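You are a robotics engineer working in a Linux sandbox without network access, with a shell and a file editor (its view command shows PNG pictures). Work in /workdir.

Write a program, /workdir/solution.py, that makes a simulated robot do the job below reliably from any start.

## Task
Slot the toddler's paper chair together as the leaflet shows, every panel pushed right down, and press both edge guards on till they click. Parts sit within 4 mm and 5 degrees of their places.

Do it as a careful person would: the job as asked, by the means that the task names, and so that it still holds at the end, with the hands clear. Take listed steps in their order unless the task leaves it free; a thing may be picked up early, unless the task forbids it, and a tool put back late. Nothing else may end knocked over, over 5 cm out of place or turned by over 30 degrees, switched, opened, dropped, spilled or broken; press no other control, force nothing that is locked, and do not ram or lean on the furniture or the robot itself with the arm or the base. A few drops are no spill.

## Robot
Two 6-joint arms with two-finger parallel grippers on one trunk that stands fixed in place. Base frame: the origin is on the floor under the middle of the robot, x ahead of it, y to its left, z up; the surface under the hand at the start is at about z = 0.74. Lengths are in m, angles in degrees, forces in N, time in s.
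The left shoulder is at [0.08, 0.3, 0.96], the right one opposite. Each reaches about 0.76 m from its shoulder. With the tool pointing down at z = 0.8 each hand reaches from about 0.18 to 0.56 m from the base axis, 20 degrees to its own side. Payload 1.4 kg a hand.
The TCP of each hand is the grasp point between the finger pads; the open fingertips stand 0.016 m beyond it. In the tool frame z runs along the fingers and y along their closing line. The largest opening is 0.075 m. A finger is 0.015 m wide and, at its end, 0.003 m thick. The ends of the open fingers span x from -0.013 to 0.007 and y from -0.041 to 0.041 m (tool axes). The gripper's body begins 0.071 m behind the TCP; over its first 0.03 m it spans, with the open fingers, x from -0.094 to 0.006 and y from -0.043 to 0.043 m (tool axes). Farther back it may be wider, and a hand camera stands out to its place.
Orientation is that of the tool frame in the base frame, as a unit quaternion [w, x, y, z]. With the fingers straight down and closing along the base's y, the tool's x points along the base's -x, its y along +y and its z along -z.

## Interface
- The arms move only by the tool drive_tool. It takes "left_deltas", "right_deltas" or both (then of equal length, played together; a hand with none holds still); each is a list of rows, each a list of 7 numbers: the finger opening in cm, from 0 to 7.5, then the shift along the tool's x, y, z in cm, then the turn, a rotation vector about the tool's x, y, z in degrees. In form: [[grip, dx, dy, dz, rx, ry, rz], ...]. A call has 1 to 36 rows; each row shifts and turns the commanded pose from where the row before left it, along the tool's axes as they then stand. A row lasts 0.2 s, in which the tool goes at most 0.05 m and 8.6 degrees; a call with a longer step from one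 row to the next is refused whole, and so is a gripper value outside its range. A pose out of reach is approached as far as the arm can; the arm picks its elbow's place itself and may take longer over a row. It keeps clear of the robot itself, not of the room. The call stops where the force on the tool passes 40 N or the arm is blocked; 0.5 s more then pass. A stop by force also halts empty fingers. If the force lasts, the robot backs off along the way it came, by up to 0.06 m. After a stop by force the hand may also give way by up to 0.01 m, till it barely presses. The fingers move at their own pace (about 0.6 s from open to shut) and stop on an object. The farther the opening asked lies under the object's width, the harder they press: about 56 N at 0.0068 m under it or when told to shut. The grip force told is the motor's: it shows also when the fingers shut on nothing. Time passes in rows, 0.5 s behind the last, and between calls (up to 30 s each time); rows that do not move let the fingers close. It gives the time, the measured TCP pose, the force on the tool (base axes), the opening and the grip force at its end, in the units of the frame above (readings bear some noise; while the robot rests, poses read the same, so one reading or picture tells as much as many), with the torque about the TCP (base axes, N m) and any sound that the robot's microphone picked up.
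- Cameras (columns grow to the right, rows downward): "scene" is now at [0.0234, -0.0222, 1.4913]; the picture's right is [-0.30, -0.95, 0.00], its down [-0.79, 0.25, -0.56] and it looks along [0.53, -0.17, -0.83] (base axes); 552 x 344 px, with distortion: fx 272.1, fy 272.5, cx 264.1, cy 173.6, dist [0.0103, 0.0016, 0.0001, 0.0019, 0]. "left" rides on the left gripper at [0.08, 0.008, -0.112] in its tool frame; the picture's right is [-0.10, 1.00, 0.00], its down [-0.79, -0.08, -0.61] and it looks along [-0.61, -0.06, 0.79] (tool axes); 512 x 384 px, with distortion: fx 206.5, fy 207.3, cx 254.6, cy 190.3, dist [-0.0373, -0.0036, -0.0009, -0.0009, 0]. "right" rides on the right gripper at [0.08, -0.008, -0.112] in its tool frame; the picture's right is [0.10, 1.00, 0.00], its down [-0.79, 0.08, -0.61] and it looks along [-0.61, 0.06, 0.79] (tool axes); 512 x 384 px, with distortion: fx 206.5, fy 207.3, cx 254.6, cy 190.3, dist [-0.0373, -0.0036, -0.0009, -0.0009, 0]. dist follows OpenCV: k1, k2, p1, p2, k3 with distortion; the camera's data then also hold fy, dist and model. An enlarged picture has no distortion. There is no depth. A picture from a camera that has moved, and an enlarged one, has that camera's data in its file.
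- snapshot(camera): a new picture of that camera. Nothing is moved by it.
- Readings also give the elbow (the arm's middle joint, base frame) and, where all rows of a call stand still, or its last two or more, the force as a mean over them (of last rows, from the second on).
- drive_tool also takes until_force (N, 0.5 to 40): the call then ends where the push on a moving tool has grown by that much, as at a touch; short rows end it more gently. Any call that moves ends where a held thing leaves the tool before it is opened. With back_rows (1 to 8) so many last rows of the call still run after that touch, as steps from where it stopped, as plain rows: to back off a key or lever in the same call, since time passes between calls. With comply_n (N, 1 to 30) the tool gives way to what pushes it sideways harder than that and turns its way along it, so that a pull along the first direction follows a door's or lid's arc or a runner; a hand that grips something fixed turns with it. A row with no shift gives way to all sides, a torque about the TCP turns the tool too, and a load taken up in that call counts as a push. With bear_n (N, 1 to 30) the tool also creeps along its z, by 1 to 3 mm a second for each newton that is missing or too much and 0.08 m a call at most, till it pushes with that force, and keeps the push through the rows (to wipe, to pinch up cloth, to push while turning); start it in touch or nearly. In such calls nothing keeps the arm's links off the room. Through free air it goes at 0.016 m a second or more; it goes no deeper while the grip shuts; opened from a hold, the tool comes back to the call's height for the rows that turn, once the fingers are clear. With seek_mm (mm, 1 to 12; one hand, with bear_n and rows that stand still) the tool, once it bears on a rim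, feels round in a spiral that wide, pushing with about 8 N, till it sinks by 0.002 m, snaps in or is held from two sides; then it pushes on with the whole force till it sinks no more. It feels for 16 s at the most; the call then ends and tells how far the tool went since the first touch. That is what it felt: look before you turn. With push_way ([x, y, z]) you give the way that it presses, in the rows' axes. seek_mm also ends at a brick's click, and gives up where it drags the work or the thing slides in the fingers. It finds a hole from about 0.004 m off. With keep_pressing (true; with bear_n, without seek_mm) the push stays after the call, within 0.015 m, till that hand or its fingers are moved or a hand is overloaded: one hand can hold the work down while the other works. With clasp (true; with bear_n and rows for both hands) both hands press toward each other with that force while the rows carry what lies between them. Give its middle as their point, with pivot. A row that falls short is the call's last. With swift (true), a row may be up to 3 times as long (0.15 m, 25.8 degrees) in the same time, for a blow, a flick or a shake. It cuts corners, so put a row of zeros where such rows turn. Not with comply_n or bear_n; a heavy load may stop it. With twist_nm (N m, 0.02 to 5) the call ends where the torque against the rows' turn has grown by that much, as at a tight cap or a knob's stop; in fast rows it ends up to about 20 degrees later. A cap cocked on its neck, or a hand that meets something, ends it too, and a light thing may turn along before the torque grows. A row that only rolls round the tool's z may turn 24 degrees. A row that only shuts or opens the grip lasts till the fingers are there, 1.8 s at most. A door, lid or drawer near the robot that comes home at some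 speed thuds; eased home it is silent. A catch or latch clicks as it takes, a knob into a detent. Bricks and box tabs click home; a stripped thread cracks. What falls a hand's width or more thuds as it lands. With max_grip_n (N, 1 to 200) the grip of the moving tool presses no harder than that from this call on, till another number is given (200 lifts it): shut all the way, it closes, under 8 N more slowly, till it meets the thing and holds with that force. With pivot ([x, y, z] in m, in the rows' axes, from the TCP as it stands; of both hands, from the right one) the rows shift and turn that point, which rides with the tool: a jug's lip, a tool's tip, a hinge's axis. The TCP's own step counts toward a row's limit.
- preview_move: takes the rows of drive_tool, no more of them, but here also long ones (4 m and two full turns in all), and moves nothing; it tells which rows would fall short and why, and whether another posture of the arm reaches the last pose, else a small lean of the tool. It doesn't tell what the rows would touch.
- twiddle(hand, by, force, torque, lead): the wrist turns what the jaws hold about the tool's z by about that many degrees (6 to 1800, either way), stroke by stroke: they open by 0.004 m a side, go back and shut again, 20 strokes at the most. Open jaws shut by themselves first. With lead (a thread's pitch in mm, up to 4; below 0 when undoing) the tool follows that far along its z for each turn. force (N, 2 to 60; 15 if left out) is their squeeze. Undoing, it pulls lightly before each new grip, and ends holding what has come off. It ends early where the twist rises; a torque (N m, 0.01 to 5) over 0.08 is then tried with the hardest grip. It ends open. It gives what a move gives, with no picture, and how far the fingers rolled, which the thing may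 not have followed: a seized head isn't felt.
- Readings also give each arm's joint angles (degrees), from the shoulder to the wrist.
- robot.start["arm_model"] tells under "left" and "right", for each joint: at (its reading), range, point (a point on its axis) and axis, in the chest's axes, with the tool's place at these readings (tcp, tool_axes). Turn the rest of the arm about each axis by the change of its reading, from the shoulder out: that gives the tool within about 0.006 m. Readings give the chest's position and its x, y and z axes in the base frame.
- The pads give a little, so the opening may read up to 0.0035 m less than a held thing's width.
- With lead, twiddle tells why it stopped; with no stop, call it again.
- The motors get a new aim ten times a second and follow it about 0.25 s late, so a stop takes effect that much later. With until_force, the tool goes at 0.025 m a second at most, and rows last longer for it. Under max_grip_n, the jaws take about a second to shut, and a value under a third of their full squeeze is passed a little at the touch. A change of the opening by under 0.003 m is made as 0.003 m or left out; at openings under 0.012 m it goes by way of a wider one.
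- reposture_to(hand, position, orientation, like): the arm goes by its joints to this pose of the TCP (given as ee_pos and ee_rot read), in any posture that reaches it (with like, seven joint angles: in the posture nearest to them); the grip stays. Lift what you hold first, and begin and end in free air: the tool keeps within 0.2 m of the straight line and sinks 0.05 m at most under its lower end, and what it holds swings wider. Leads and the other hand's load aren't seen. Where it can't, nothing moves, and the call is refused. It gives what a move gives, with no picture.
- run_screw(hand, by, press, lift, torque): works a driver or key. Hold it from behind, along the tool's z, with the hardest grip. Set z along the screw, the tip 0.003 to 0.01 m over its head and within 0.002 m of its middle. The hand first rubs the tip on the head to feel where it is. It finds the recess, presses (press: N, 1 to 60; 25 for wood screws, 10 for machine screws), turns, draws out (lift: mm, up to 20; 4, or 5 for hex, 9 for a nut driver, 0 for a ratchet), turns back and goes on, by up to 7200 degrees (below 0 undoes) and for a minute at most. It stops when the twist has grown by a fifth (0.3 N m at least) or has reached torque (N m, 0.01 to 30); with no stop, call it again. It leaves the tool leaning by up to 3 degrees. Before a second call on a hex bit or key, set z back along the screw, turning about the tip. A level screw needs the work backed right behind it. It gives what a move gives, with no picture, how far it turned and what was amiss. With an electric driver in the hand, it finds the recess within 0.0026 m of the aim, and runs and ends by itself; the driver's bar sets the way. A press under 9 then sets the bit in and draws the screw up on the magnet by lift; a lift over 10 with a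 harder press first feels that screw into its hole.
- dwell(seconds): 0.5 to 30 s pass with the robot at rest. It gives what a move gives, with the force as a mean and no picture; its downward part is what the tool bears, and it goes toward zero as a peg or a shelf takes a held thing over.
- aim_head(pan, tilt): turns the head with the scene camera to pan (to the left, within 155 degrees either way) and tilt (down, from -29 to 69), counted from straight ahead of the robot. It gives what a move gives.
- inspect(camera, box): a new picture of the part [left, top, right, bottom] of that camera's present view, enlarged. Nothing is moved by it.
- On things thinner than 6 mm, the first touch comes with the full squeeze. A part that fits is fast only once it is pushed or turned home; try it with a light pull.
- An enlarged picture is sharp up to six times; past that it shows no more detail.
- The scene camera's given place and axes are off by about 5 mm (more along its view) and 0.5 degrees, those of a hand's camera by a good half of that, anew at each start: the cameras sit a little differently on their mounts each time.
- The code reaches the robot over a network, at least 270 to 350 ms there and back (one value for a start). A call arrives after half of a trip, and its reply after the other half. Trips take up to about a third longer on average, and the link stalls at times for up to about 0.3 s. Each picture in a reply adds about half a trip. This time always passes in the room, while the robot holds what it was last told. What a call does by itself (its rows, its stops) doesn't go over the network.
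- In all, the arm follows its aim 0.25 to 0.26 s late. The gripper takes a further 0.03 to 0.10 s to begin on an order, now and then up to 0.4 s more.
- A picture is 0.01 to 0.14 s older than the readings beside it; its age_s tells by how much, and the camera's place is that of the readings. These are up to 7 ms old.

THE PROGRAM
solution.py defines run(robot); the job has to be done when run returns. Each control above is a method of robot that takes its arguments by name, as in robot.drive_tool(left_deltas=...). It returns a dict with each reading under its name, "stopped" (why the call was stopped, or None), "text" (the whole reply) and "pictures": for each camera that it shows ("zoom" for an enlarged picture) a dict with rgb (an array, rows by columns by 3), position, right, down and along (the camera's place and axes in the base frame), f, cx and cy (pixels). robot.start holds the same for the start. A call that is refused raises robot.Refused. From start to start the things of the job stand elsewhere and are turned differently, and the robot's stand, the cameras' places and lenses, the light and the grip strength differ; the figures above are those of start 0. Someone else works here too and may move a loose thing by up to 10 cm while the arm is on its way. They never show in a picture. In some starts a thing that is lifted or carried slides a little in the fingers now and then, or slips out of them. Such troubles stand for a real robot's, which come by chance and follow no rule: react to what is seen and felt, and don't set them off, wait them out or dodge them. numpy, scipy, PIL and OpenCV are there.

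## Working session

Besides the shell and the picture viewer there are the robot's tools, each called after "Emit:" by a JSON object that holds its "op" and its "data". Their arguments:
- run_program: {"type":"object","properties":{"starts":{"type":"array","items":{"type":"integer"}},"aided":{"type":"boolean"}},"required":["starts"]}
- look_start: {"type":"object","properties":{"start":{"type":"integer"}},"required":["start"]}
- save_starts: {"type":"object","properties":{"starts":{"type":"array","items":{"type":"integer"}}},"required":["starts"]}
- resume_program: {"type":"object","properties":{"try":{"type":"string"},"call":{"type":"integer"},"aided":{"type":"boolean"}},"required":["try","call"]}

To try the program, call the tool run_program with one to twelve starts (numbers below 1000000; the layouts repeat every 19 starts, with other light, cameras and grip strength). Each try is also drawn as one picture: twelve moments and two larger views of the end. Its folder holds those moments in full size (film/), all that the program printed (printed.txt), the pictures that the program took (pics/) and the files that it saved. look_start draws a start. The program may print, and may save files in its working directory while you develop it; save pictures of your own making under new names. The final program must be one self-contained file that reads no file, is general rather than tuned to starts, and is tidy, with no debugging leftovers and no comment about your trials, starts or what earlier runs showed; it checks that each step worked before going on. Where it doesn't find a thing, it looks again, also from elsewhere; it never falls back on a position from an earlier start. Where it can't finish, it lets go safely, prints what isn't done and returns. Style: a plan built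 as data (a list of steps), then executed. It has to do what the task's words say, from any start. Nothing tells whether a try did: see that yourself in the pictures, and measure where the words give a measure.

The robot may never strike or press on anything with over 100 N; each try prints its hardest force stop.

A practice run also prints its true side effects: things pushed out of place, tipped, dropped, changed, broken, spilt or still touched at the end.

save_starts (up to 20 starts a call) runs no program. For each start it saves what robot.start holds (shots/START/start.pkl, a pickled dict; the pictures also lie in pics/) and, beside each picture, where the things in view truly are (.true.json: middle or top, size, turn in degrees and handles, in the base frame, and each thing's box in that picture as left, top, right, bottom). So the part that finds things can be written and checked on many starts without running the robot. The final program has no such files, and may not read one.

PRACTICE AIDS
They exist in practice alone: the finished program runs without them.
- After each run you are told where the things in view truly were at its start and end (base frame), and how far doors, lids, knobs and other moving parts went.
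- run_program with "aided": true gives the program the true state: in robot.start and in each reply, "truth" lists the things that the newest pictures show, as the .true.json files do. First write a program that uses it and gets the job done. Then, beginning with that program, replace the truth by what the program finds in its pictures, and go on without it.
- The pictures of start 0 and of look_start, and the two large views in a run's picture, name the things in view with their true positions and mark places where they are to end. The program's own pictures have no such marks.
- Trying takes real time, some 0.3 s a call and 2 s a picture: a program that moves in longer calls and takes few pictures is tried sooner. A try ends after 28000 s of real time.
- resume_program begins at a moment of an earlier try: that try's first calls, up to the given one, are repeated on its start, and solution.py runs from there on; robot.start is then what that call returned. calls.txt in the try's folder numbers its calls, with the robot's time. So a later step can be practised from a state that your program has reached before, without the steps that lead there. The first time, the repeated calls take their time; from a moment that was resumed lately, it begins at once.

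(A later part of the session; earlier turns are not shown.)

```bash
cd /workdir/dev; cat src/80_guards.py src/85_frame.py src/90_run.py
```

```text
# ---------------------------------------------------------------- edge guards

SEAT_TOP = 160.0
RESTS = [pose(X * roll * DEG, Z * height * MM) for roll, height in ((0, 8.5), (90, 6.5), (-90, 6.5), (180, 8.5))]
LYING_SPREAD = spread(2.5, 3)
FINGER_OUTLINE = np.array([(x, 0, z) for z, front, back, _ in FINGER[:4] for x in (front, back)]) * MM


def floor_under(cell, view, pixel):
    """The height of seat, stand or table, whichever a small thing at this pixel lies on."""
    for body, height, half in ((cell.frame, SEAT_TOP, (0.135, 0.15)), (cell.stand, PLATE, STAND.hull[1, :2])):
        floor = TABLE_TOP + height * MM
        local = apply(inverse(body.T), view.on_level(pixel, floor + 0.008)[0])
        seated = body is cell.stand or any(part.shape is CHANNEL for part in cell.group(body))
        if seated and (abs(local[:2]) < half).all():
            return floor
    return TABLE_TOP


def green_spots(cell, view):
    """The pixels of each green patch that no known thing accounts for, largest first."""
    mask = (view.colour_map("green") > 0.4).astype(np.uint8)
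    for body in cell.things:
        if body.colour == "green":
            outline = cv2.convexHull(view.project(body.corners()).astype(np.int32))
            cv2.fillConvexPoly(mask, outline, 0)
            cv2.polylines(mask, [outline], True, 0, 5)
    count, labels = cv2.connectedComponents(cv2.morphologyEx(mask, cv2.MORPH_OPEN, np.ones((2, 2), np.uint8)))
    spots = [np.argwhere(labels == k)[:, ::-1] for k in range(1, count)]
    return sorted((s for s in spots if 60 < len(s) * (850 / view.f) ** 2 < 2500), key=len, reverse=True)


def guard_faces(T, eye, rays):
    """For each ray, a number for the face of a guard that it meets; 0 for none."""
    start, rays = apply(inverse(T), eye), (rays @ T[:3, :3])[:, None] + 1e-9
    ends = (GUARD.boxes[:, 0] - start) / rays, (GUARD.boxes[:, 1] - start) / rays
    entries = np.minimum(*ends)
    depths = np.where(entries.max(2) < np.maximum(*ends).min(2), entries.max(2), 9)
    index, box = np.arange(len(rays)), depths.argmin(1)
    axis = entries[index, box].argmax(1)
    inner = abs(start[axis] + depths[index, box] * rays[index, 0, axis]) < GUARD.hull[1, axis] - MM
    return (depths[index, box] < 9) * (1 + axis + 3 * inner)


def seam_lead(view, T):
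    """For a guard on its side: how much plainer a seam shows next to its closed edge, where it belongs, than opposite."""
    across = np.outer((1, -1), np.arange(3.25, 6.1, 0.25))[..., None, None] * Z
    points = apply(T, (across + np.linspace(-14, 14, 29)[:, None] * X + Y * 6.3 * T[2, 1]) * MM)
    tones = cv2.remap(view.tones[..., 1], view.project(points).reshape(-1, 29, 2).astype(np.float32), None, cv2.INTER_LINEAR)
    tones = tones.mean(1).reshape(2, -1)
    closed, opened = abs(2 * tones[:, 3:-3] - tones[:, 6:] - tones[:, :-6]).max(1)
    return (closed - opened) * abs(T[2, 1])


def fit_guard(cell, view, spot):
    """The pose of a guard, on any of its faces at about a spot, that best explains the picture; and how well, up to 1."""
    outline = view.project(apply(spot, np.array(list(itertools.product((-25, 25), (-14, 14), (0, 19)))) * MM))
    pixels = np.argwhere(cv2.fillConvexPoly(np.zeros(view.size[::-1]), cv2.convexHull(outline.astype(np.int32)), 1))[:, ::-1]
    pixels, eye = pixels[::len(pixels) // 4000 + 1], view.T[:3, 3]
    others = [body for body in cell.things + view.covers if body.on or body.shape is not GUARD]
    pixels = pixels[~hidden(view.on_level(pixels, spot[2, 3] + 0.017), eye, others)]
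    red, tone, _ = view.tones[pixels[:, 1], pixels[:, 0]].T
    green, rays = np.clip((tone - red - 0.2) / 0.15, 0, 1), view.rays(pixels)

    def merit(T):
        faces = guard_faces(T, eye, rays)
        means = np.bincount(faces, green * tone, 7) / (np.bincount(faces, green, 7) + 1e-6)
        means[4:] = means[4:].clip(None, means[1:4].max() - 0.4)
        alike = np.exp(-((tone - means[faces]) / 0.3) ** 2)
        return (green * (faces > 0) * alike).sum() / (np.maximum(green, faces > 0).sum() + 1e-6)

    fits = []
    for rest, swing in itertools.product(RESTS, (-15, 15)):
        T = spot @ pose(Z * swing * DEG)
        best = merit(T @ rest)
        for size in (3, 3, 3, 1.5, 1.5, 1.5, 0.7, 0.7, 0.3):
            for step in np.vstack([np.diag(spread(size, 3 * size))[[0, 1, 5]] * sign for sign in (1, -1)]):
                value = merit(moved(T, step) @ rest)
                if value > best:
                    best, T = value, moved(T, step)
        fits.append((best + 4 * np.clip(seam_lead(view, T @ rest), -0.03, 0), T @ rest))
    print("   fits", np.round([max(a[0], b[0]) for a, b in zip(fits[::2], fits[1::2])], 2))
    return max(fits, key=lambda fit: fit[0])


def spot_of(cell, view, patch):
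    """The place and direction of a small long patch, on what it lies on."""
    floor = floor_under(cell, view, patch.mean(0))
    points = view.on_level(patch, floor + 0.01)[:, :2]
    along = np.linalg.eigh(np.cov(points.T))[1][:, 1]
    return pose(Z * np.arctan2(along[1], along[0]), [*points.mean(0), floor])


def find_guards(cell):
    """Finds the guards that lie loose, first at the stand's front, then farther round."""
    cell.things = [b for b in cell.things if b.on or b.shape is not GUARD]
    for body, x, half in ((cell.stand, -0.1, 0.13), (cell.frame, 0, 0.25), (cell.stand, 0, 0.28)):
        square = apply(body.T, list(itertools.product((x - half, x + half), (-half, half), [0])))
        view = cell.head_view(square)
        for patch in green_spots(cell, view)[:4]:
            close = cell.head_view(view.on_level(patch, TABLE_TOP))
            for spot in [spot_of(cell, close, patch) for patch in green_spots(cell, close)[:2]]:
                merit, T = fit_guard(cell, close, spot)
                print("   guard", round(merit, 2), T[:3, 3].round(3), round(heading(T) / DEG), T[2, :3].round(1))
                if merit > 0.72:
                    cell.things.append(Body("guard", GUARD, T, "green"))
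            if sum(b.shape is GUARD for b in cell.things) >= 2:
                return cell.waiting("guard")
    return cell.waiting("guard")


def guard_grips():
    """Tool poses on a guard by its sides or ends, the openings that they need, and what each costs."""
    options = list(itertools.product((0, 180, 90, -90), range(-90, 91, 10)))
    grips = np.array([backed(top_grip([0, 0, 0], tilt * DEG, spin * DEG), 0.011) for spin, tilt in options])
    return grips, np.array([0.013 if spin in (0, 180) else 0.036 for spin, _ in options])


def clear_of(floor, poses, gap=1.5 * MM):
    """Tool poses raised where the fingers would come closer to a floor than gap."""
    poses = np.array(poses).reshape(-1, 4, 4)
    poses[:, 2, 3] += (floor + gap - carried(poses, FINGER_OUTLINE)[..., 2].min(1)).clip(0, 0.008)
    return poses


def bottom_of(T):
    return apply(T, GUARD.corners)[:, 2].min()


def plan_guard_move(cell, guard, place):
    """The next move on the easiest way of a guard to its post: hand, grip, width, and where to set it down.

    It may have to be stood on the seat and taken anew, to turn it over or to reach the post.
    """
    grips, widths = guard_grips()
    spots = [(x, y) for x in (-115, -60) for y in (-90, -30, 30, 90)]
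    rests = [guard.T, *(cell.frame.T @ place @ way for way in (np.eye(4), HALF_TURN))]
    rests += [cell.frame.T @ in_chair(x, y, SEAT_TOP, yaw) @ rest
              for (x, y), yaw, rest in itertools.product(spots, range(0, 360, 20), RESTS[:3]) if x < -100 or yaw % 60 == 0]
    poses = np.array([clear_of(bottom_of(T), T @ grips) for T in rests])
    obstacles, costs = cell.fixtures(guard), np.full((2, len(rests), len(grips)), np.inf)
    for (h, hand), width in itertools.product(enumerate(cell.hands), set(widths)):
        some = poses[:, widths == width].reshape(-1, 4, 4)
        ease = hand.ease((raised(some, 0.035), width + 0.024, []), (some, width + 0.024, obstacles)).reshape(len(rests), -1)
        costs[h][:, widths == width] = np.where(ease > 2, 6 / ease.clip(2, 9) + (width > 0.02) * 0.2, np.inf)
    for h, post, g in zip(*np.nonzero(np.isfinite(costs[:, 1:3]))):
        hand = cell.hands[h]
        q = hand.offsets.reading(poses[1 + post, g])[0][0]
        costs[h, 1 + post, g] += 25 * np.linalg.norm(twist(*hand.arm.forward([q, hand.leaning(q, 10)])[0])[:3])
    to_go = np.full(len(rests), np.inf)
    to_go[1:3] = 0
    for _ in range(3):
        onward = costs + to_go[:, None]
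        whole = costs + onward.min(1, keepdims=True) + 1
        to_go[3:] = whole.min((0, 2))[3:]
    if not np.isfinite(whole[:, 0].min()):
        raise Trouble("no way is found to bring a guard to its post")
    h, g = np.unravel_index(whole[:, 0].argmin(), (2, len(grips)))
    rest = onward[h, :, g].argmin()
    return cell.hands[h], grips[g], widths[g], inverse(cell.frame.T) @ rests[rest], whole[:, 0].min()


def near(body, reach=0.03):
    return body.T[:3, 3] + reach * np.array(list(itertools.product((-1, 1), repeat=3)))


def take_guard(cell, hand, guard, grip, width):
    def at_guard(height=0.0):
        return raised(clear_of(bottom_of(guard.T), raised(guard.T @ grip, -0.002))[0], height)

    hand.travel(at_guard(0.04), width + 0.024)
    close_in(cell, hand, lambda: at_guard(0.028), lambda: near(guard, 0.08), [(guard, LYING_SPREAD)], 4 * MM, lambda: near(guard))
    hand.straight(at_guard(), until_force=12)
    hand.settle(at_guard())
    hold = inverse(hand.where()) @ guard.T
    if abs(hand.grip(0, max_grip_n=200) - width + MM) > 3 * MM:
        hand.grip(width + 0.024)
        hand.straight(raised(hand.where(), 0.04))
        raise Trouble("the fingers did not close on the guard")
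    hand.take(guard, centred(hold, width))
    hand.straight(raised(hand.where(), 0.04))


def set_guard_down(cell, hand, guard, rest):
    def at_rest(height=0.0):
        return raised(clear_of(bottom_of(cell.frame.T @ rest), cell.frame.T @ rest @ inverse(hand.hold))[0], height)

    hand.travel(at_rest(0.035))
    close_in(cell, hand, lambda: at_rest(0.02), lambda: near(guard, 0.08), (), 6 * MM, lambda: near(guard))
    hand.straight(at_rest(-0.002), until_force=8)
    let_go(hand, None, 0.02)
    hand.straight(raised(hand.where(), 0.035))


def click_guard_on(cell, hand, guard, place):
    def above(height):
        return raised(cell.frame.T @ place @ inverse(hand.hold), height)

    def tell(*what):
        q = hand.joints()
        R = hand.read()[:3, :3]
        tau = hand.arm.slopes(q).T @ np.r_[R.T @ hand.tells("contact_force"), R.T @ hand.tells("torque")]
        print("   press", *what, (twist(cell.frame.T @ place, guard.T) * [1e3, 1e3, 1e3, 57, 57, 57]).round(1), hand.tells("contact_force"),
              ((q - hand.aim()) / DEG).round(1), tau.round(1), "click" in cell.reading["text"])

    hand.travel(above(0.045))
    close_in(cell, hand, lambda: above(0.026), lambda: near(guard, 0.08), (), 1.5 * MM, lambda: near(guard))
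    for height in (0.018, 0.002):
        hand.straight(above(height), onward=True)
        tell(height)
    rest = above((guard.T - cell.frame.T @ place)[2, 3])
    for force in (3, 6, 9, 12, 15, 19, 24, 30):
        stopped = hand.lean(rest, force)
        tell(force, stopped)
        clicked = "click" in cell.reading["text"]
        if clicked or np.linalg.norm(twist(cell.frame.T @ place, guard.T)[:2]) > 0.012:
            break
    hand.lean(rest, 0)
    tell(0)
    cell.observe(hand, near(guard, 0.08), (), near(guard))
    tell("seen")
    let_go(hand, cell.frame, 0.02)
    hand.straight(raised(hand.where(), 0.03))
    cell.observe(hand, near(guard, 0.08), [(guard, spread(2, 3))], near(guard))
    tell("left")


def put_guard_on(cell, _, place):
    """Brings a guard to a post, by way of the seat where need be, and presses it on."""
    for _ in range(5):
        for hand in cell.hands:
            hand.park()
        guard = min(find_guards(cell), key=lambda guard: np.linalg.norm((guard.T - cell.frame.T @ place)[1:3, 3]))
        hand, grip, width, rest, cost = plan_guard_move(cell, guard, place)
        print("   move", hand.side, width, grip[:3, 2].round(2), rest[:3, 3].round(3), round(heading(rest) / DEG), rest[2, :3].round(), round(cost, 1))
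        take_guard(cell, hand, guard, grip, width)
        if rest[2, 3] > 0.3:
            return click_guard_on(cell, hand, guard, rest)
        set_guard_down(cell, hand, guard, rest)
    raise Trouble("the guard does not get to its post")


# ---------------------------------------------------------------- pulling the frame within reach

FOOTPRINT = np.array([(x, y, 5) for x in np.linspace(-148, 148, 16) for y in (-SIDE_Y - 3, SIDE_Y + 3)]) * MM


def step_ease(cell, step):
    """How easily a step can be done with the frame where it is now."""
    if step.do is put_guard_on:
        grips, widths = guard_grips()
        poses = cell.frame.T @ step.place @ grips[widths < 0.02]
        return max(hand.ease((raised(poses, 0.03), 0.03, []), (poses, 0.03, cell.fixtures())).max() for hand in cell.hands)
    parts = cell.waiting(step.part)
    if step.do is slot_slat:
        return plan_edge_grip(cell, parts[0], step.place)[0]
    things = cell.things
    part = sorted(parts, key=lambda part: part.T[1, 3])[-1 if step.place[0, 3] < -0.1 else 0]
    cell.things = [b for b in things if b is part or not b.on]
    ease = plan_top_grip(cell, part, step.place)[0]
    cell.things = things
    return ease


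def best_frame_pose(cell, steps):
    """The nearest pose, with a free way to it, at which the frame is well within reach for all steps; None if it is now."""
    home, steps = cell.frame.T, list(steps)
    neighbours = [b for b in cell.fixtures(cell.frame) if b is not TABLE]

    def gap(poses):
        points = carried(poses, np.vstack([FOOTPRINT, FOOTPRINT + Z * 0.035]))
        return clearance(points, np.zeros(points.shape[1]), neighbours)

    moves = np.array(list(itertools.product(range(0, -140, -15), range(-45, 46, 15), [0], [0], [0], range(-28, 29, 4))))
    costs = np.hypot(moves[:, 0], moves[:, 1]) / 40 + abs(moves[:, 5]) / 12
    moves = moves * spread(1, 1)
    ways = np.min([gap(np.array([moved(home, move * share) for move in moves])) for share in (0.3, 0.65, 1)], axis=0)
    free = ways >= min(0.014, gap(home[None])[0] - 2 * MM)
    best = -np.inf, None
    for cost, move in sorted(zip(costs[free], moves[free]), key=lambda option: option[0]):
        cell.frame.T, merit = moved(home, move), 10 - cost
        for step in steps[:]:
            if merit <= best[0]:
                break
            ease = step_ease(cell, step) - cost + 3 * (not cost)
            if ease < merit:
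                merit = ease
                steps.sort(key=lambda other: other is not step)
        if merit > best[0]:
            best = merit, cell.frame.T if cost else None
    cell.frame.T = home
    print("   frame", round(best[0], 1), best[1] is not None and (twist(home, best[1]) * [1e3, 1e3, 1e3, 57, 57, 57]).round())
    return best[1]


def drag_frame(cell, goal):
    """Takes the frame by the top edge of a side and slides it over the table."""
    options = list(itertools.product(KINDS[FRAME].spots, range(-20, 61, 10), (0, 180)))
    choices = []
    for hand in cell.hands:
        grips = np.array([top_grip(np.array([x, hand.arm.sign * SIDE_Y, SEAT - 8]) * MM, tilt * DEG, spin * DEG)
                          for x, tilt, spin in options])
        others = cell.fixtures(cell.frame)
        ease = hand.ease((raised(cell.frame.T @ grips, 0.075), 0.026, []), (cell.frame.T @ grips, 0.026, cell.fixtures()),
                         (goal @ grips, 0.026, others))
        choices += [(e - abs(tilt - 20) / 20 + x / 50, hand, grip) for e, grip, (x, tilt, _) in zip(ease, grips, options)]
    _, hand, grip = max(choices, key=lambda choice: choice[0])
    cell.make_way(hand)
    get_bearings(cell, hand, cell.frame)
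    start = cell.frame.T
    grasp_from_above(cell, hand, cell.frame, grip)
    hand.straight(goal @ inverse(start) @ hand.offsets.true(hand.aim())[0][0], until_force=20)
    hand.grip(KINDS[FRAME].opening)
    cell.frame.T = goal
    hand.straight(raised(hand.where(), 0.05))
    hand.park()
    cell.survey()


def bring_frame_near(cell, *_):
    for _ in range(3):
        goal = best_frame_pose(cell, PLAN[1:])
        if goal is None:
            return
        drag_frame(cell, goal)
        print("   dragged", (twist(goal, cell.frame.T) * [1e3, 1e3, 1e3, 57, 57, 57]).round())


# ---------------------------------------------------------------- the plan

Step = collections.namedtuple("Step", "part do place")
TRIES = 3
PLAN = [
    Step("frame", bring_frame_near, None),
    Step("rear bar", slot_in, in_chair(BAR_X[1], 0, 109, 90)),
    Step("front bar", slot_in, in_chair(BAR_X[0], 0, 109, 90)),
    Step("right rib", slot_in, in_chair(-33.5, RIB_Y[0], 119)),
    Step("middle rib", slot_in, in_chair(-33.5, RIB_Y[1], 119)),
    Step("left rib", slot_in, in_chair(-33.5, RIB_Y[2], 119)),
    *(Step("channel", slot_in, in_chair(x, 0, 133.5, 90)) for x in CHANNEL_X),
    *(Step(f"{colour} slat", slot_slat, in_chair(x, 0, foot + 10, -90))
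      for colour, x, foot in zip(("green", "yellow", "red"), SLAT_X, SLAT_FOOT)),
    *(Step("guard", put_guard_on, in_chair(131.5, y, 338.5)) for y in (-SIDE_Y, SIDE_Y)),
]


def step_back(cell):
    """Takes the hands out of the way and finds everything anew."""
    for hand in cell.hands:
        if abs(hand.aim() - PARKED).max() > 0.1:
            heights = [h for h in (0.02, 0.04, 0.06) if hand.offsets.reading(raised(hand.where(), h))[1][0] > 1]
            if heights:
                hand.straight(raised(hand.where(), heights[-1]), until_force=20)
    for hand in cell.hands:
        hand.park()
    cell.survey()


def carry_out(cell, step):
    for attempt in range(TRIES):
        try:
            if attempt:
                step_back(cell)
            return step.do(cell, step.part, step.place)
        except Trouble as trouble:
            print(f"{step.part}: {trouble}")
    raise Trouble(f"gave up on the {step.part}")
```

```bash
cd /workdir/dev; cat build.py devwrap.py x3.py dv.py ed.py t3.py t20.py sim.py t6.py mont.py; ls /workdir /workdir/runs 2>/dev/null
```

```text
"""build.py [experiment.py] [runfolder tag]: writes /workdir/solution.py; 'final' = no dev code"""
import sys,glob,base64,re
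src=''.join(open(f).read() for f in sorted(glob.glob('/workdir/dev/src/[1-9]*.py')))
a=sys.argv[1:]
if a[0]!='final':
    src+=open('/workdir/dev/devwrap.py').read()
    if len(a)>1:
        d='/workdir/runs/'+a[1]; n=re.findall(r'== checkpoint %s call (\d+)'%a[2],open(d+'/notes.txt').read())[-1]
        src+="_CK, _CKN = %r, %s\n"%(base64.b64encode(open(d+'/ck_%s.pkl'%a[2],'rb').read()),n); print('resume at call',n)
    src+=open('/workdir/dev/'+a[0]).read()
open('/workdir/solution.py','w').write(src.rstrip()+'\n')

# ================================================================ DEV ONLY
import pickle as _pk, time as _tm, base64 as _b64, traceback as _tb, sys as _sys, types as _ty, io as _io
_SH = dict(FRAME=FRAME, BAR=BAR, RIB=RIB, SLAT=SLAT, CHANNEL=CHANNEL, GUARD=GUARD, STAND=STAND, CAMERA_BOOM=CAMERA_BOOM)
_CL = {k: v for k, v in list(globals().items()) if isinstance(v, type) and v.__module__ == Body.__module__}
class _P(_pk.Pickler):
    def persistent_id(s, o):
        if isinstance(o, Shape):
            for k, v in _SH.items():
                if o is v: return 'S' + k
        if isinstance(o, type) and _CL.get(o.__name__) is o: return 'C' + o.__name__
        if isinstance(o, _Rob): return 'R'
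    def reducer_override(s, o):
        if type(o) is View:
            d = {k: v for k, v in o.__dict__.items() if k not in ('maps', 'tones', 'rgb')}
            return _blank, (), dict(d, png=cv2.imencode('.png', o.rgb)[1].tobytes())
        return NotImplemented
def _blank(): return View.__new__(View)
def _set(s, d):
    s.__dict__.update(d); s.rgb = cv2.imdecode(np.frombuffer(s.__dict__.pop('png'), 'u1'), 1); s.maps = {}
    s.tones = cv2.GaussianBlur(np.log(s.rgb.astype(np.float32) + 12), (0, 0), 0.8)
View.__setstate__ = _set
_P.persistent_id0 = _P.persistent_id
_P.persistent_id = lambda s, o: 'B' if o is _blank else _P.persistent_id0(s, o)
def _dumps(o):
    f = _io.BytesIO(); _P(f, 4).dump(o); return f.getvalue()
def _loads(b, rob=None):
    u = _pk.Unpickler(_io.BytesIO(b))
    u.persistent_load = lambda k: _blank if k == 'B' else rob if k == 'R' else _SH[k[1:]] if k[0] == 'S' else _CL[k[1:]]
    return u.load()
class _Rob:
    def __init__(s, robot):
        s.robot, s.start, s.Refused, s.n, s.truth, s.log = robot, robot.start, robot.Refused, 0, robot.start.get('truth'), open('log.pkl', 'ab')
        s.notes = open('notes.txt', 'a')
    def __getattr__(s, name):
        def f(**k):
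            s.n += 1
            r = getattr(s.robot, name)(**k)
            if r.get('pictures') and r.get('truth'): s.truth = r['truth']
            c = _DEV.get('cell')
            _pk.dump((s.n, name, k, {a: b for a, b in r.items() if a != 'pictures'}, c and [h.command for h in c.hands]), s.log); s.log.flush()
            if r.get('stopped') or any(w in r.get('text', '').lower() for w in ('sound', 'click', 'thud', 'leant', 'out of reach', 'slid', 'left the', 'heard')) or 'now the measured' in r.get('text', ''):
                _note('call', s.n, name, [l[:200] for l in r['text'].split('\n') if not l.startswith(('left', 'right', 'chest', 'head', 'clock'))])
            return r
        return f
_DEV = {}
_print0 = print
def print(*a, **k):
    if 'rob' not in _DEV: return _print0(*a, **k)
    _note(*a)
    if not str(a[0] if a else '').startswith('   '): _print0(*a, **k)
def _note(*a):
    r = _DEV['rob']; r.notes.write(' '.join(map(str, a)) + '\n'); r.notes.flush()
def _tw(v): return ' '.join('%.1f' % x for x in v * [1e3, 1e3, 1e3, 57.3, 57.3, 57.3])
_observe0 = Cell.observe
def _observe(s, hand, *a, **k):
    T0, H0, F0 = hand.where(), hand.hold, s.frame.T
    taken = []
    for m in ('hand_view', 'head_view'):
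        def g(*a, m=m, **k):
            v = getattr(Cell, m)(s, *a, **k); taken.append(v)
            if m == 'head_view':
                keep = {x: s.__dict__.pop(x) for x in ('hand_view', 'head_view', 'wide')}; rd = s.reading; s.reading = _lite(rd)
                open('obs%03d.pkl' % s.robot.n, 'wb').write(_dumps((s, hand, taken, obs_args)))
                s.__dict__.update(keep); s.reading = rd
            return v
        setattr(s, m, g)
    obs_args = (a, k)
    try:
        return _observe0(s, hand, *a, **k)
    finally:
        del s.hand_view, s.head_view
        st = [b for b in s.things if b.on is not hand]
        ag = lambda v, b: '%.2f/%d' % agreement(v, b, s.things)
        fo = [hand.load] if hand.load else [p for p, _ in (a[1] if len(a) > 1 else k.get('loose', ()))]
        _note('obs', s.robot.n, hand.side[0], 'hand', _tw(twist(T0, hand.where())), '| hold', _tw(twist(inverse(H0), inverse(hand.hold))) if hand.load else '',
              '| all', ag(taken[:-1], st), ag(taken[-1:], st), 'part', ag(taken[:-1], fo), ag(taken[-1:], fo), '| fr', _tw(twist(F0, s.frame.T))[:9])
Cell.observe = _observe
def _lite(r): return {k: v for k, v in r.items() if k != 'pictures'}
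def _check(cell, tag):
    rd = cell.reading; cell.reading = _lite(rd)
    open('ck_%s.pkl' % tag, 'wb').write(_dumps(cell)); cell.reading = rd
    _note('== checkpoint', tag, 'call', cell.robot.n, 'clock', rd.get('clock'), _tm.strftime('%H:%M:%S'))
def _cell(robot):
    rob = _DEV['rob'] = _Rob(robot)
    if _CK:
        cell = _loads(_b64.b64decode(_CK), rob); cell.reading.update(robot.start); rob.n = _CKN
    else:
        cell = Cell(rob)
    _DEV['cell'] = cell
    return cell
def _rel(cell):
    """truth of the parts in chair axes"""
    cell.head_view(); T = cell.robot.truth
    if not T: return
    f = [t for t in T if 'frame' in t['name']][0]; F = inverse(pose(Z * (f['yaw'] + 90) * DEG, [*f['centre'][:2], .74]))
    places = [s.place[:3, 3] * 1e3 for s in PLAN[1:]]; good = []; out = []
    for t in T:
        if not any(k in t['name'] for k in ('bar', 'rib', 'chan', 'slat', 'guard')) or 'yaw' not in t: continue
        p = apply(F, t['centre']) * 1e3; d = min(np.linalg.norm(p - q) for q in places); a = (t['yaw'] - f['yaw'] + 45) % 90 - 45
        if d < 3.6 and abs(a) < 4 and t['tilt'] < 4: good.append(d)
        elif abs(p[1]) < 170 or t['tilt'] > 15: out.append('%s %s %d %d' % (t['name'][-6:], p.round().astype(int), a, t['tilt']))
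    print('TRUE in place', len(good), 'worst %.1f' % max(good, default=0), '; off:', out)
def _layout(robot):
    f = [t for t in robot.start['truth'] if 'frame' in t['name']][0]['centre']
    L = [(.41,-.103),(.572,-.097),(.413,-.021),(.374,.083),(.441,-.021),(.481,.047),(.471,.028),(.448,-.05),(.421,.05),(.566,-.082),(.428,-.059),(.492,-.004),(.414,.015),(.48,.081),(.496,.012),(.475,-.088),(.493,.143),(.444,.027),(.431,.017)]
    return int(np.linalg.norm(np.array(L) - f[:2], axis=1).argmin())
_CK, _CKN = None, 0


def run(robot):
    cell=_cell(robot)
    try:
        if not _CK:
            cell.begin(); cell.next=0; _check(cell,'begin')
        for k in range(cell.next,len(PLAN)):
            print('   ####',k,PLAN[k].part)
            try: carry_out(cell,PLAN[k])
            except Trouble as t:
                print(t)
                if any(h.load for h in cell.hands): break
                step_back(cell)
            cell.next=k+1; _check(cell,str(k))
        for h in cell.hands: h.park()
    except Exception: print(_tb.format_exc()[-500:])
    _rel(cell)
import glob,pickle,sys,time,json,os
import numpy as np,cv2
np.set_printoptions(precision=3,suppress=True,linewidth=170)
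for f in sorted(glob.glob('/workdir/dev/src/[1-9]*.py')): exec(compile(open(f).read(),f,'exec'))
from mont import mont
def load(n): return pickle.load(open('/workdir/runs/'+n+'.pkl','rb'))
def camT(p): return pose(Rotation.from_matrix(np.array([p['right'],p['down'],p['along']]).T).as_matrix(),p['position'])
def draw(view,bodies,others=(),s=2,gain=1.3,reach=3):
    im=cv2.resize(np.clip(view.rgb[...,::-1]*gain,0,255).astype('u1'),None,fx=s,fy=s,interpolation=cv2.INTER_CUBIC)
    for b in bodies:
        i=seen_edges(view,b,[*bodies,*others])
        if not len(i): continue
        _,_,off,w=edge_offsets(view,b,i,reach)
        A=view.project(apply(b.T,(b.shape.middle-.6*b.shape.half)[i])); B=view.project(apply(b.T,(b.shape.middle+.6*b.shape.half)[i]))
        for a,c,o,k in zip(A,B,off,w):
            cv2.line(im,tuple((((a+.5)*s-.5)*16).astype(int).tolist()),tuple((((c+.5)*s-.5)*16).astype(int).tolist()),(0,255,0) if abs(o)<1.1 and k>.25 else (0,0,255),1,cv2.LINE_AA,4)
    return im
def tpose(t,dyaw=0,z=None):
    c=list(t['centre']); c[2]=c[2] if z is None else z
    return pose([0,0,(t['yaw']+dyaw)*DEG],c)

exec(compile(open('/workdir/dev/devwrap.py').read(),'devwrap','exec'))
Cell.observe=_observe0
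loads=_loads; tw=_tw
def obs(run,n):
    """cell, hand, views, (args, kwargs) as they were before that fit"""
    return _loads(open('/workdir/runs/%s/obs%03d.pkl'%(run,n),'rb').read())
def refit(run,n):
    cell,hand,views,(a,k)=obs(run,n); it=iter(views); cell.hand_view=cell.head_view=lambda *a,**k:next(it)
    T0=hand.where()
    try: cell.observe(hand,*a,**k)
    except Trouble as t: print(t)
    print(run,n,tw(twist(T0,hand.where())),[np.round(agreement([v],[b for b in cell.things if b.on is not hand],cell.things),2) for v in views])
    return cell,hand,views
def logs(run):
    f=open('/workdir/runs/%s/log.pkl'%run,'rb'); o=[]
    while True:
        try: o.append(pickle.load(f))
        except EOFError: return o
def sub(f,*pairs):
    f='/workdir/dev/'+f; s=open(f).read()
    for a,b in zip(pairs[::2],pairs[1::2]):
        assert a in s,(f,a); s=s.replace(a,b)
    open(f,'w').write(s)
from dv import *
ims=[]
for a in sys.argv[2:]:
    r,n=a.split(':'); t0=time.process_time(); cell,hand,views=refit(r,int(n)); print(round(time.process_time()-t0,1))
    ims+=[draw(v,cell.things,s=float(sys.argv[1])) for v in views]
mont(ims,2 if float(sys.argv[1])>1.1 else 4)
"""error of the believed place of the held part (chair axes) at the last look before each lowering"""
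from dv import *
import re,io,contextlib
def truth_at(L,n):
    T={}
    for l in L:
        if n-3<=l[0]<=n and l[1] in('snapshot','inspect'):
            for t in l[3].get('truth') or []: T[(t['name'],tuple(t['centre']))]=t
    return list(T.values())
def error(cell,part,T):
    f=[t for t in T if 'frame' in t['name']]
    if not f: return None
    f=f[0]; key=part.name.split()[-1]; c=[t for t in T if key in t['name']]
    if not c: return None
    d=np.array(f['centre'])-apply(cell.frame.T,[0,0,.172]); t=min(c,key=lambda t:np.linalg.norm(t['centre']-d-part.T[:3,3]))
    return (part.T[:3,3]+d-t['centre'])@cell.frame.T[:3,:3]*1e3
def lasts(run):
    out=[];n=None
    for l in open('/workdir/runs/%s/notes.txt'%run):
        m=re.match(r'obs (\d+)',l)
        if m: n=int(m[1])
        if l.startswith(('   lowered','   press')) and n: out.append(n); n=None
    return out
if __name__=='__main__':
  for run in sys.argv[1:]:
    L=logs(run); s=run[4:]+':'
    for n in lasts(run):
        with contextlib.redirect_stdout(io.StringIO()): cell,hand,views=refit(run,n)
        if hand.load:
            e=error(cell,hand.load,truth_at(L,n)); s+=' %s%d%s'%(hand.load.name[:1]+hand.load.name.split()[-1][:1],n,'?' if e is None else str(e.round().astype(int).tolist()).replace(' ',''))
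    print(s)
"""kinematic mock, no vision"""
from dv import *
import dv
class Mock:
    class Refused(Exception): pass
    def __init__(s,n):
        s.start=pickle.load(open(f'/workdir/shots/{n}/start.pkl','rb')); s.n=n
        s.truth=json.load(open(f'/workdir/shots/{n}/pics/000_scene.true.json'))['things']
        s.r=dict(s.start,text='',stopped=None); s.clock=0; s.told=dict(left=1,right=1); s.calls=0; s.width=lambda h:0
        s.T={h:pose(Rotation.from_quat([*s.r[h+'_ee_rot'][1:],s.r[h+'_ee_rot'][0]]).as_matrix(),s.r[h+'_ee_pos']) for h in('left','right')}
    def drive_tool(s,left_deltas=(),right_deltas=(),**k):
        s.r=dict(s.r); s.clock+=.85+.2*max(len(left_deltas),len(right_deltas)); s.calls+=1
        for h,rows in(('left',left_deltas),('right',right_deltas)):
            assert len(rows)<=36
            for r in rows:
                assert np.linalg.norm(r[1:4])<=5 and np.linalg.norm(r[4:])<=8.6 and 0<=r[0]<=7.5,r
                if 'until_force' in k: s.clock+=max(0,np.linalg.norm(r[1:4])/2.5-.2)
                s.T[h]=s.T[h]@pose(np.radians(r[4:]),np.array(r[1:4])/100); s.r[h+'_opening']=r[0]/100 or (s.width(h) if s.told[h] else s.r[h+'_opening']); s.told[h]=r[0]
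            q=Rotation.from_matrix(s.T[h][:3,:3]).as_quat(); s.r[h+'_ee_pos']=s.T[h][:3,3].copy(); s.r[h+'_ee_rot']=[q[3],*q[:3]]
        return s.r
    def __getattr__(s,n): return lambda **k:s.r
def survey(c):
    if c.beyond: return
    g=lambda n:[t for t in c.robot.truth if n in t['name']]
    c.frame.T=tpose(g('frame')[0],90,.74); b=dict(min(g('bar'),key=lambda t:t['centre'][1])); b['yaw']=(b['yaw']+90)%180-90
    M=tpose(b,0,.74)@shift([0,.119,0])@inverse(c.stand.T)
    for m in c.group(c.stand): m.T=M@m.T
    for t in g('channel'):
        t=dict(t); t['yaw']=(t['yaw']+90)%180-90; c.things.append(Body('channel',CHANNEL,tpose(t)@pose(X*t['tilt']*DEG*(-1 if t['centre'][1]>c.frame.T[1,3]-.3 else 1))))
    for t in g('guard'): c.things.append(Body('guard',GUARD,tpose(t,90)@pose(X*t['tilt']*DEG*np.random.default_rng(int(t['yaw'])+200).choice([-1,1])),'green'))
    c.beyond=c.unknown_ground()
def observe(c,hand,*a,**k):
    c.robot.clock+=1.5
    hand.offsets.learn(hand.joints(),hand.read(),spread(1,.2)); return []
def patch():
    Cell.survey=survey; Cell.observe=observe; dv.agreement=lambda *a:(1,100); dv.match=lambda *a:1; dv.find_guards=lambda c:c.waiting("guard")
def new(n):
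    patch(); m=Mock(n); c=Cell(m)
    def width(h):
        T=m.T[h]; o=[b for b in c.things if b.shape not in(FRAME,STAND)]
        b=min(o,key=lambda b:clearance(T[None,None,:3,3],np.zeros(1),[b])[0]); y=abs(inverse(b.T)[:3,:3]@T[:3,1])
        return np.ptp(b.shape.hull,axis=0)[y.argmax()]-.001
    m.width=width; c.begin(); return c
def prefill(cell,slats=0):
    chans=sorted([b for b in cell.things if b.shape is CHANNEL],key=lambda b:-b.T[1,3])
    plan=[(cell.named(n),in_chair(x,0,109,90)) for n,x in(('rear bar',BAR_X[1]),('front bar',BAR_X[0]))]
    plan+=[(cell.named(n),in_chair(-33.5,y,119)) for n,y in zip(('right rib','middle rib','left rib'),RIB_Y)]
    plan+=[(b,in_chair(x,0,133.5,90)) for b,x in zip(chans,CHANNEL_X[::-1])]
    plan+=[(cell.named(n+' slat'),in_chair(x,0,f+10,-90)) for n,x,f in zip(('green','yellow','red'),SLAT_X,SLAT_FOOT)][:slats]
    for p,T in plan: p.T=cell.frame.T@T; p.on=cell.frame
def why(hand,T,opening,obs):
    q,room=hand.offsets.reading(T); P,j=hand.offsets.true(q); balls=hand_balls(opening); balls[balls[:,2]>-.03,3]-=.008
    links,radii=hand.arm.link_balls(j); rid=carried(P,balls)
    own=np.linalg.norm(rid[:,::3,None]-links[:,None,:7],axis=3)-balls[::3,3,None]-radii[:7]
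    o=[(b.name,k,round(c*1e3)) for b in obs for k,c in (('h',clearance(rid,balls[:,3],[b])[0]),('l',clearance(links,radii,[b])[0])) if c<.015]
    print('q',(q[0]/DEG).round(),'room',room.round(),'own',round(own.min()*1e3+10),np.unravel_index(own.argmin(),own.shape)[1:],o)
from sim import *
dv.find_guards=lambda c:c.waiting("guard"); dv._check=lambda *a:None; dv._rel=lambda c:None
n=int(sys.argv[1]); dv._cell=lambda r:new(n); dv._layout=lambda r:n%19
exec(open(sys.argv[2]).read(),dv.__dict__); dv.run(None)
import sys,cv2,numpy as np
def mont(files,cols,scale=1.0,out='/workdir/pics/m.png'):
    ims=[cv2.imread(f) if isinstance(f,str) else f for f in files]
    ims=[cv2.resize(i,None,fx=scale,fy=scale,interpolation=cv2.INTER_CUBIC if scale>1 else cv2.INTER_AREA) for i in ims]
    h=max(i.shape[0] for i in ims); w=max(i.shape[1] for i in ims); rows=-(-len(ims)//cols)
    W=np.zeros((rows*h,cols*w,3),np.uint8)
    for k,i in enumerate(ims): W[k//cols*h:k//cols*h+i.shape[0],k%cols*w:k%cols*w+i.shape[1]]=i
    cv2.imwrite(out,W)
if __name__=='__main__': mont(sys.argv[3:],int(sys.argv[1]),float(sys.argv[2]))
/workdir:
dev
pics
runs
shots
solution.py
start0

/workdir/runs:
002_start1
003_start8
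004_start8
005_start8
006_start8
007_start8
008_start1
008_start16
008_start4
008_start5
008_start9
009_start11
009_start12
009_start3
009_start8
010_start11
010_start14
010_start6
010_start8
011_start20
011_start24
011_start25
011_start27
012_start1
012_start13
012_start5
012_start9
013_start19
013_start21
013_start23
013_start26
013_start28
013_start32
013_start33
013_start35
014_start39
014_start41
014_start45
014_start52
```

```bash
cd /workdir/runs; ls 014_start45 | grep -v obs; ls 014_start45/film; awk '/#### 10/,0' 014_start45/notes.txt | cut -c1-220 | head -70
```

```text
calls.txt
ck_0.pkl
ck_1.pkl
ck_10.pkl
ck_11.pkl
ck_12.pkl
ck_2.pkl
ck_3.pkl
ck_4.pkl
ck_5.pkl
ck_6.pkl
ck_7.pkl
ck_8.pkl
ck_9.pkl
ck_begin.pkl
film
film.png
log.pkl
notes.txt
pics
printed.txt
solution.py
00_0s.png
01_66s.png
02_98s.png
03_153s.png
04_220s.png
05_311s.png
06_378s.png
07_517s.png
08_701s.png
09_790s.png
10_884s.png
11_936s.png
   #### 10 green slat
   edge grip 12.0 [0. 0. 0.] [-0.16  0.93 -0.34]
obs 340 l hand -3.1 2.5 -2.0 0.0 -0.3 -0.2 | hold  | all 0.81/629 0.88/656 part 0.80/105 0.96/115 | fr 0.1 -0.3 
obs 344 l hand -0.9 0.3 -0.1 0.1 0.1 -0.0 | hold  | all 0.79/561 0.88/629 part 0.78/89 0.94/105 | fr 0.3 -0.0 
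obs 352 l hand -0.2 0.3 -0.0 -0.1 0.0 0.0 | hold -0.1 0.6 0.2 -0.0 -0.1 -0.2 | all 0.80/580 0.86/324 part 0.74/35 0.76/101 | fr 0.6 -0.3 
obs 355 l hand 2.1 0.1 -1.2 -0.0 0.2 0.2 | hold -0.1 -0.2 0.0 -0.0 0.1 -0.0 | all 0.77/606 0.78/229 part 0.63/35 0.83/18 | fr -0.9 0.9 
obs 358 r hand -0.8 -0.7 0.2 0.2 -0.6 -0.1 | hold  | all 0.76/405 0.81/209 part 0.95/81 0.89/18 | fr -0.0 -0.5
obs 361 r hand -0.3 -0.3 -0.1 0.1 0.1 0.2 | hold  | all 0.77/364 0.82/208 part 0.90/72 0.89/18 | fr 0.0 -0.1 
obs 371 r hand 1.4 0.1 -1.0 -0.3 0.1 -0.6 | hold 0.4 1.1 1.4 0.2 1.2 1.3 | all 0.69/201 0.81/591 part 0.91/46 0.88/72 | fr 0.1 0.2 -
obs 374 r hand -1.7 -3.5 1.9 0.5 0.3 -0.6 | hold 0.5 -0.2 0.5 -0.2 -0.2 -0.1 | all 0.86/86 0.84/670 part 0.96/46 0.73/56 | fr 0.0 -0.1 
obs 379 r hand -0.6 -0.1 -0.2 -0.0 0.1 0.1 | hold 1.0 0.0 -0.1 0.1 -0.2 -0.1 | all 0.96/57 0.84/615 part 0.96/46 0.80/56 | fr -0.0 0.0 
   lowered 49 [-0.6  0.8 50.8  0.2  0.   0.1]
   lowered 22 [-0.9  0.1 24.1  0.2  0.2  0.1]
   loose [-0.1 -0.4 15.9 -0.3  0.2  0.2]
obs 389 r hand 2.5 1.2 1.0 -0.3 -0.1 -0.6 | hold  | all 0.54/173 0.74/551 part 0.00/0 0.00/0 | fr -0.0 -0.1
   seated 0.81 [-0.7  0.4 15.7 -0.5  0.1 -0.1]
obs 393 l hand 0.4 -3.0 -2.8 0.3 -0.2 0.3 | hold  | all 0.70/205 0.81/625 part 0.00/0 0.00/0 | fr 0.1 0.4 -
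obs 397 l hand 0.1 -0.2 -0.4 -0.1 -0.2 -0.1 | hold  | all 0.80/177 0.78/594 part 0.00/0 0.00/0 | fr -0.1 0.1 
obs 405 l hand 13.4 2.1 5.9 -0.5 1.3 0.1 | hold  | all 0.61/199 0.70/602 part 0.00/0 0.00/0 | fr -0.0 -0.1
   seated 0.59 [-3.9  5.  -0.9 -7.4  0.1  1.1]
== checkpoint 10 call 405 clock 612.6 10:26:12
   #### 11 yellow slat
   edge grip 12.0 [ 0.    -0.006 -0.   ] [0. 1. 0.]
obs 408 l hand 0.0 -1.1 -0.3 -0.1 0.2 -0.0 | hold  | all 0.71/608 0.79/499 part 0.84/69 0.75/112 | fr -0.1 6.0 
obs 411 l hand -0.8 0.7 0.0 -0.1 -0.0 -0.1 | hold  | all 0.68/571 0.79/486 part 0.79/68 0.79/99 | fr -0.0 -0.0
obs 416 l hand 0.5 0.2 0.0 0.1 -0.0 -0.0 | hold -0.2 0.6 0.1 -0.4 -0.2 -0.3 | all 0.69/551 0.80/311 part 0.80/46 0.92/96 | fr 0.2 -0.2 
obs 419 l hand -1.1 1.7 -2.5 0.5 0.1 0.1 | hold 0.4 -0.5 0.1 -0.2 -0.2 -0.0 | all 0.62/472 0.81/178 part 0.80/45 0.12/8 | fr -0.4 0.6 
obs 422 r hand 0.5 -0.5 0.0 0.2 -0.1 0.2 | hold  | all 0.71/525 0.84/129 part 0.93/61 0.75/12 | fr 0.0 -0.2 
obs 426 r hand 0.3 -0.3 0.3 0.1 0.1 0.0 | hold  | all 0.71/489 0.85/137 part 0.83/59 0.75/12 | fr -0.1 0.1 
obs 437 r hand 0.7 -0.7 0.9 0.2 0.2 -0.1 | hold -1.6 1.2 3.2 0.4 0.1 -0.2 | all 0.72/380 0.76/647 part 0.76/33 0.85/102 | fr 0.3 0.3 0
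obs 440 r hand 12.2 -1.0 -14.4 -0.6 2.3 0.7 | hold 8.2 -2.9 -10.8 0.1 0.0 -0.8 | all 0.58/147 0.82/655 part 0.51/43 0.80/86 | fr 0.1 -0.3 
obs 447 r hand 2.8 -2.1 -3.4 -1.4 -0.1 -0.1 | hold 2.1 -1.1 -3.6 -0.4 0.4 0.6 | all 0.59/114 0.78/620 part 0.51/43 0.85/95 | fr 1.0 0.7 -
   lowered 49 [-0.9 -0.2 56.   0.4  0.6  0.2]
   lowered 22 [-2.4 -2.  31.8  1.3  1.7  0.3]
   loose [-1.   0.1 34.6  2.6  1.9  0.2]
obs 456 r hand 0.0 0.0 0.0 0.0 0.0 0.0 | hold  | all 0.21/176 0.61/694 part 0.00/0 0.00/0 | fr 0.3 0.3 -
yellow slat: the frame is not where it was
call 458 drive_tool ['heard: thud, thud']
obs 463 r hand 0.0 0.0 0.0 0.0 0.0 0.0 | hold  | all 0.00/0 0.69/1045 part 0.00/0 0.00/0 | fr -0.1 0.0 
   seated 0.42 [ 0.  -0.  -4.2  0.6 -0.7  0. ]
yellow slat: the yellow slat is not in its place
yellow slat: the yellow slat is not found
gave up on the yellow slat
== checkpoint 11 call 469 clock 700.9 10:32:49
   #### 12 red slat
   edge grip 12.0 [ 0.    -0.006 -0.   ] [0. 1. 0.]
obs 472 l hand -1.0 0.0 0.5 0.1 -0.1 -0.2 | hold  | all 0.81/460 0.85/362 part 0.88/67 0.76/116 | fr -0.0 0.3 
obs 475 l hand -0.6 -0.7 0.7 0.2 -0.1 0.1 | hold  | all 0.76/413 0.86/351 part 0.84/63 0.76/106 | fr -0.9 0.3 
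obs 480 l hand 0.3 -1.0 0.1 0.1 0.1 0.0 | hold 0.1 0.9 0.5 -0.3 -0.2 -0.2 | all 0.76/418 0.90/204 part 0.71/45 0.78/104 | fr -0.2 -0.3
obs 483 l hand 1.2 -1.1 -0.3 -0.0 -0.0 -0.2 | hold -0.5 -0.0 -0.0 0.0 0.2 0.1 | all 0.61/470 0.79/135 part 0.84/45 0.92/13 | fr 0.7 0.0 -
obs 486 r hand -0.1 -0.6 -0.1 0.0 0.1 -0.2 | hold  | all 0.76/514 0.80/145 part 0.95/59 0.91/11 | fr 0.0 -0.6 
obs 490 r hand 0.2 -0.1 -0.0 0.0 0.1 0.1 | hold  | all 0.78/463 0.83/137 part 0.90/60 0.82/11 | fr 0.1 -0.2 
obs 499 r hand -2.8 0.6 0.7 0.1 -0.2 0.5 | hold -3.5 0.9 3.3 1.0 0.1 -0.2 | all 0.62/354 0.72/622 part 0.86/35 0.82/102 | fr 0.3 0.3 0
obs 502 r hand -5.3 0.6 3.7 0.7 -0.6 -0.3 | hold 1.2 -0.8 -3.0 -0.3 0.3 0.2 | all 0.76/107 0.80/868 part 0.91/34 0.95/79 | fr -0.2 0.1 
obs 509 r hand -1.2 0.2 1.5 0.2 -0.2 -0.3 | hold -0.7 0.3 -0.1 -0.4 0.3 0.0 | all 0.71/118 0.80/855 part 0.85/34 0.95/81 | fr 0.2 -0.1 
   lowered 71 [-1.4 -1.8 77.2  0.6  0.4  0. ]
   lowered 44 [ 0.3  0.2 43.3  0.3  0.1  0.3]
   loose [ 0.6 -0.4 17.1  0.2 -0.2 -0. ]
obs 521 r hand 0.0 0.0 0.0 0.0 0.0 0.0 | hold  | all 0.43/200 0.70/783 part 0.00/0 0.00/0 | fr 0.4 0.0 0
red slat: the right hand's camera does not show what it should
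obs 528 r hand 0.0 0.0 0.0 0.0 0.0 0.0 | hold  | all 0.00/0 0.71/1143 part 0.00/0 0.00/0 | fr -0.2 0.2 
   seated 0.79 [ 0.6  0.5 17.1  0.7  0.1 -0. ]
obs 531 l hand -1.9 0.4 -4.7 0.2 -0.2 0.0 | hold  | all 0.87/83 0.77/1028 part 0.00/0 0.00/0 | fr -0.1 0.1 
obs 535 l hand -3.1 0.4 -1.5 0.2 -0.1 -0.2 | hold  | all 0.79/132 0.78/974 part 0.00/0 0.00/0 | fr 0.0 0.0 -
obs 546 l hand 14.6 -0.7 5.9 -0.4 1.6 0.2 | hold  | all 0.72/127 0.73/983 part 0.00/0 0.00/0 | fr 0.1 -0.0 
   seated 0.64 [ 7.2  2.2 -0.3 -3.2 -0.   0.3]
== checkpoint 12 call 546 clock 831.9 10:39:55
   #### 13 guard
   fits [0.71 0.88 0.76 0.45]
   guard 0.88 [0.297 0.215 0.756] 148 [0. 1. 0.]
```

```bash
cd /workdir/dev; python3 t3.py 1.0 014_start45:379 014_start45:447 014_start45:509 014_start45:389
```

```text
014_start45 379 -0.6 -0.1 -0.2 -0.0 0.1 0.1 [array([ 0.96, 57.  ]), array([  0.84, 615.  ])]
0.6
014_start45 447 2.8 -2.1 -3.4 -1.4 -0.1 -0.1 [array([  0.59, 114.  ]), array([  0.78, 620.  ])]
1.1
014_start45 509 -1.2 0.2 1.5 0.2 -0.2 -0.3 [array([  0.71, 118.  ]), array([  0.8, 855. ])]
0.6
014_start45 389 2.5 1.2 1.0 -0.3 -0.1 -0.6 [array([  0.54, 173.  ]), array([  0.74, 551.  ])]
1.0
```

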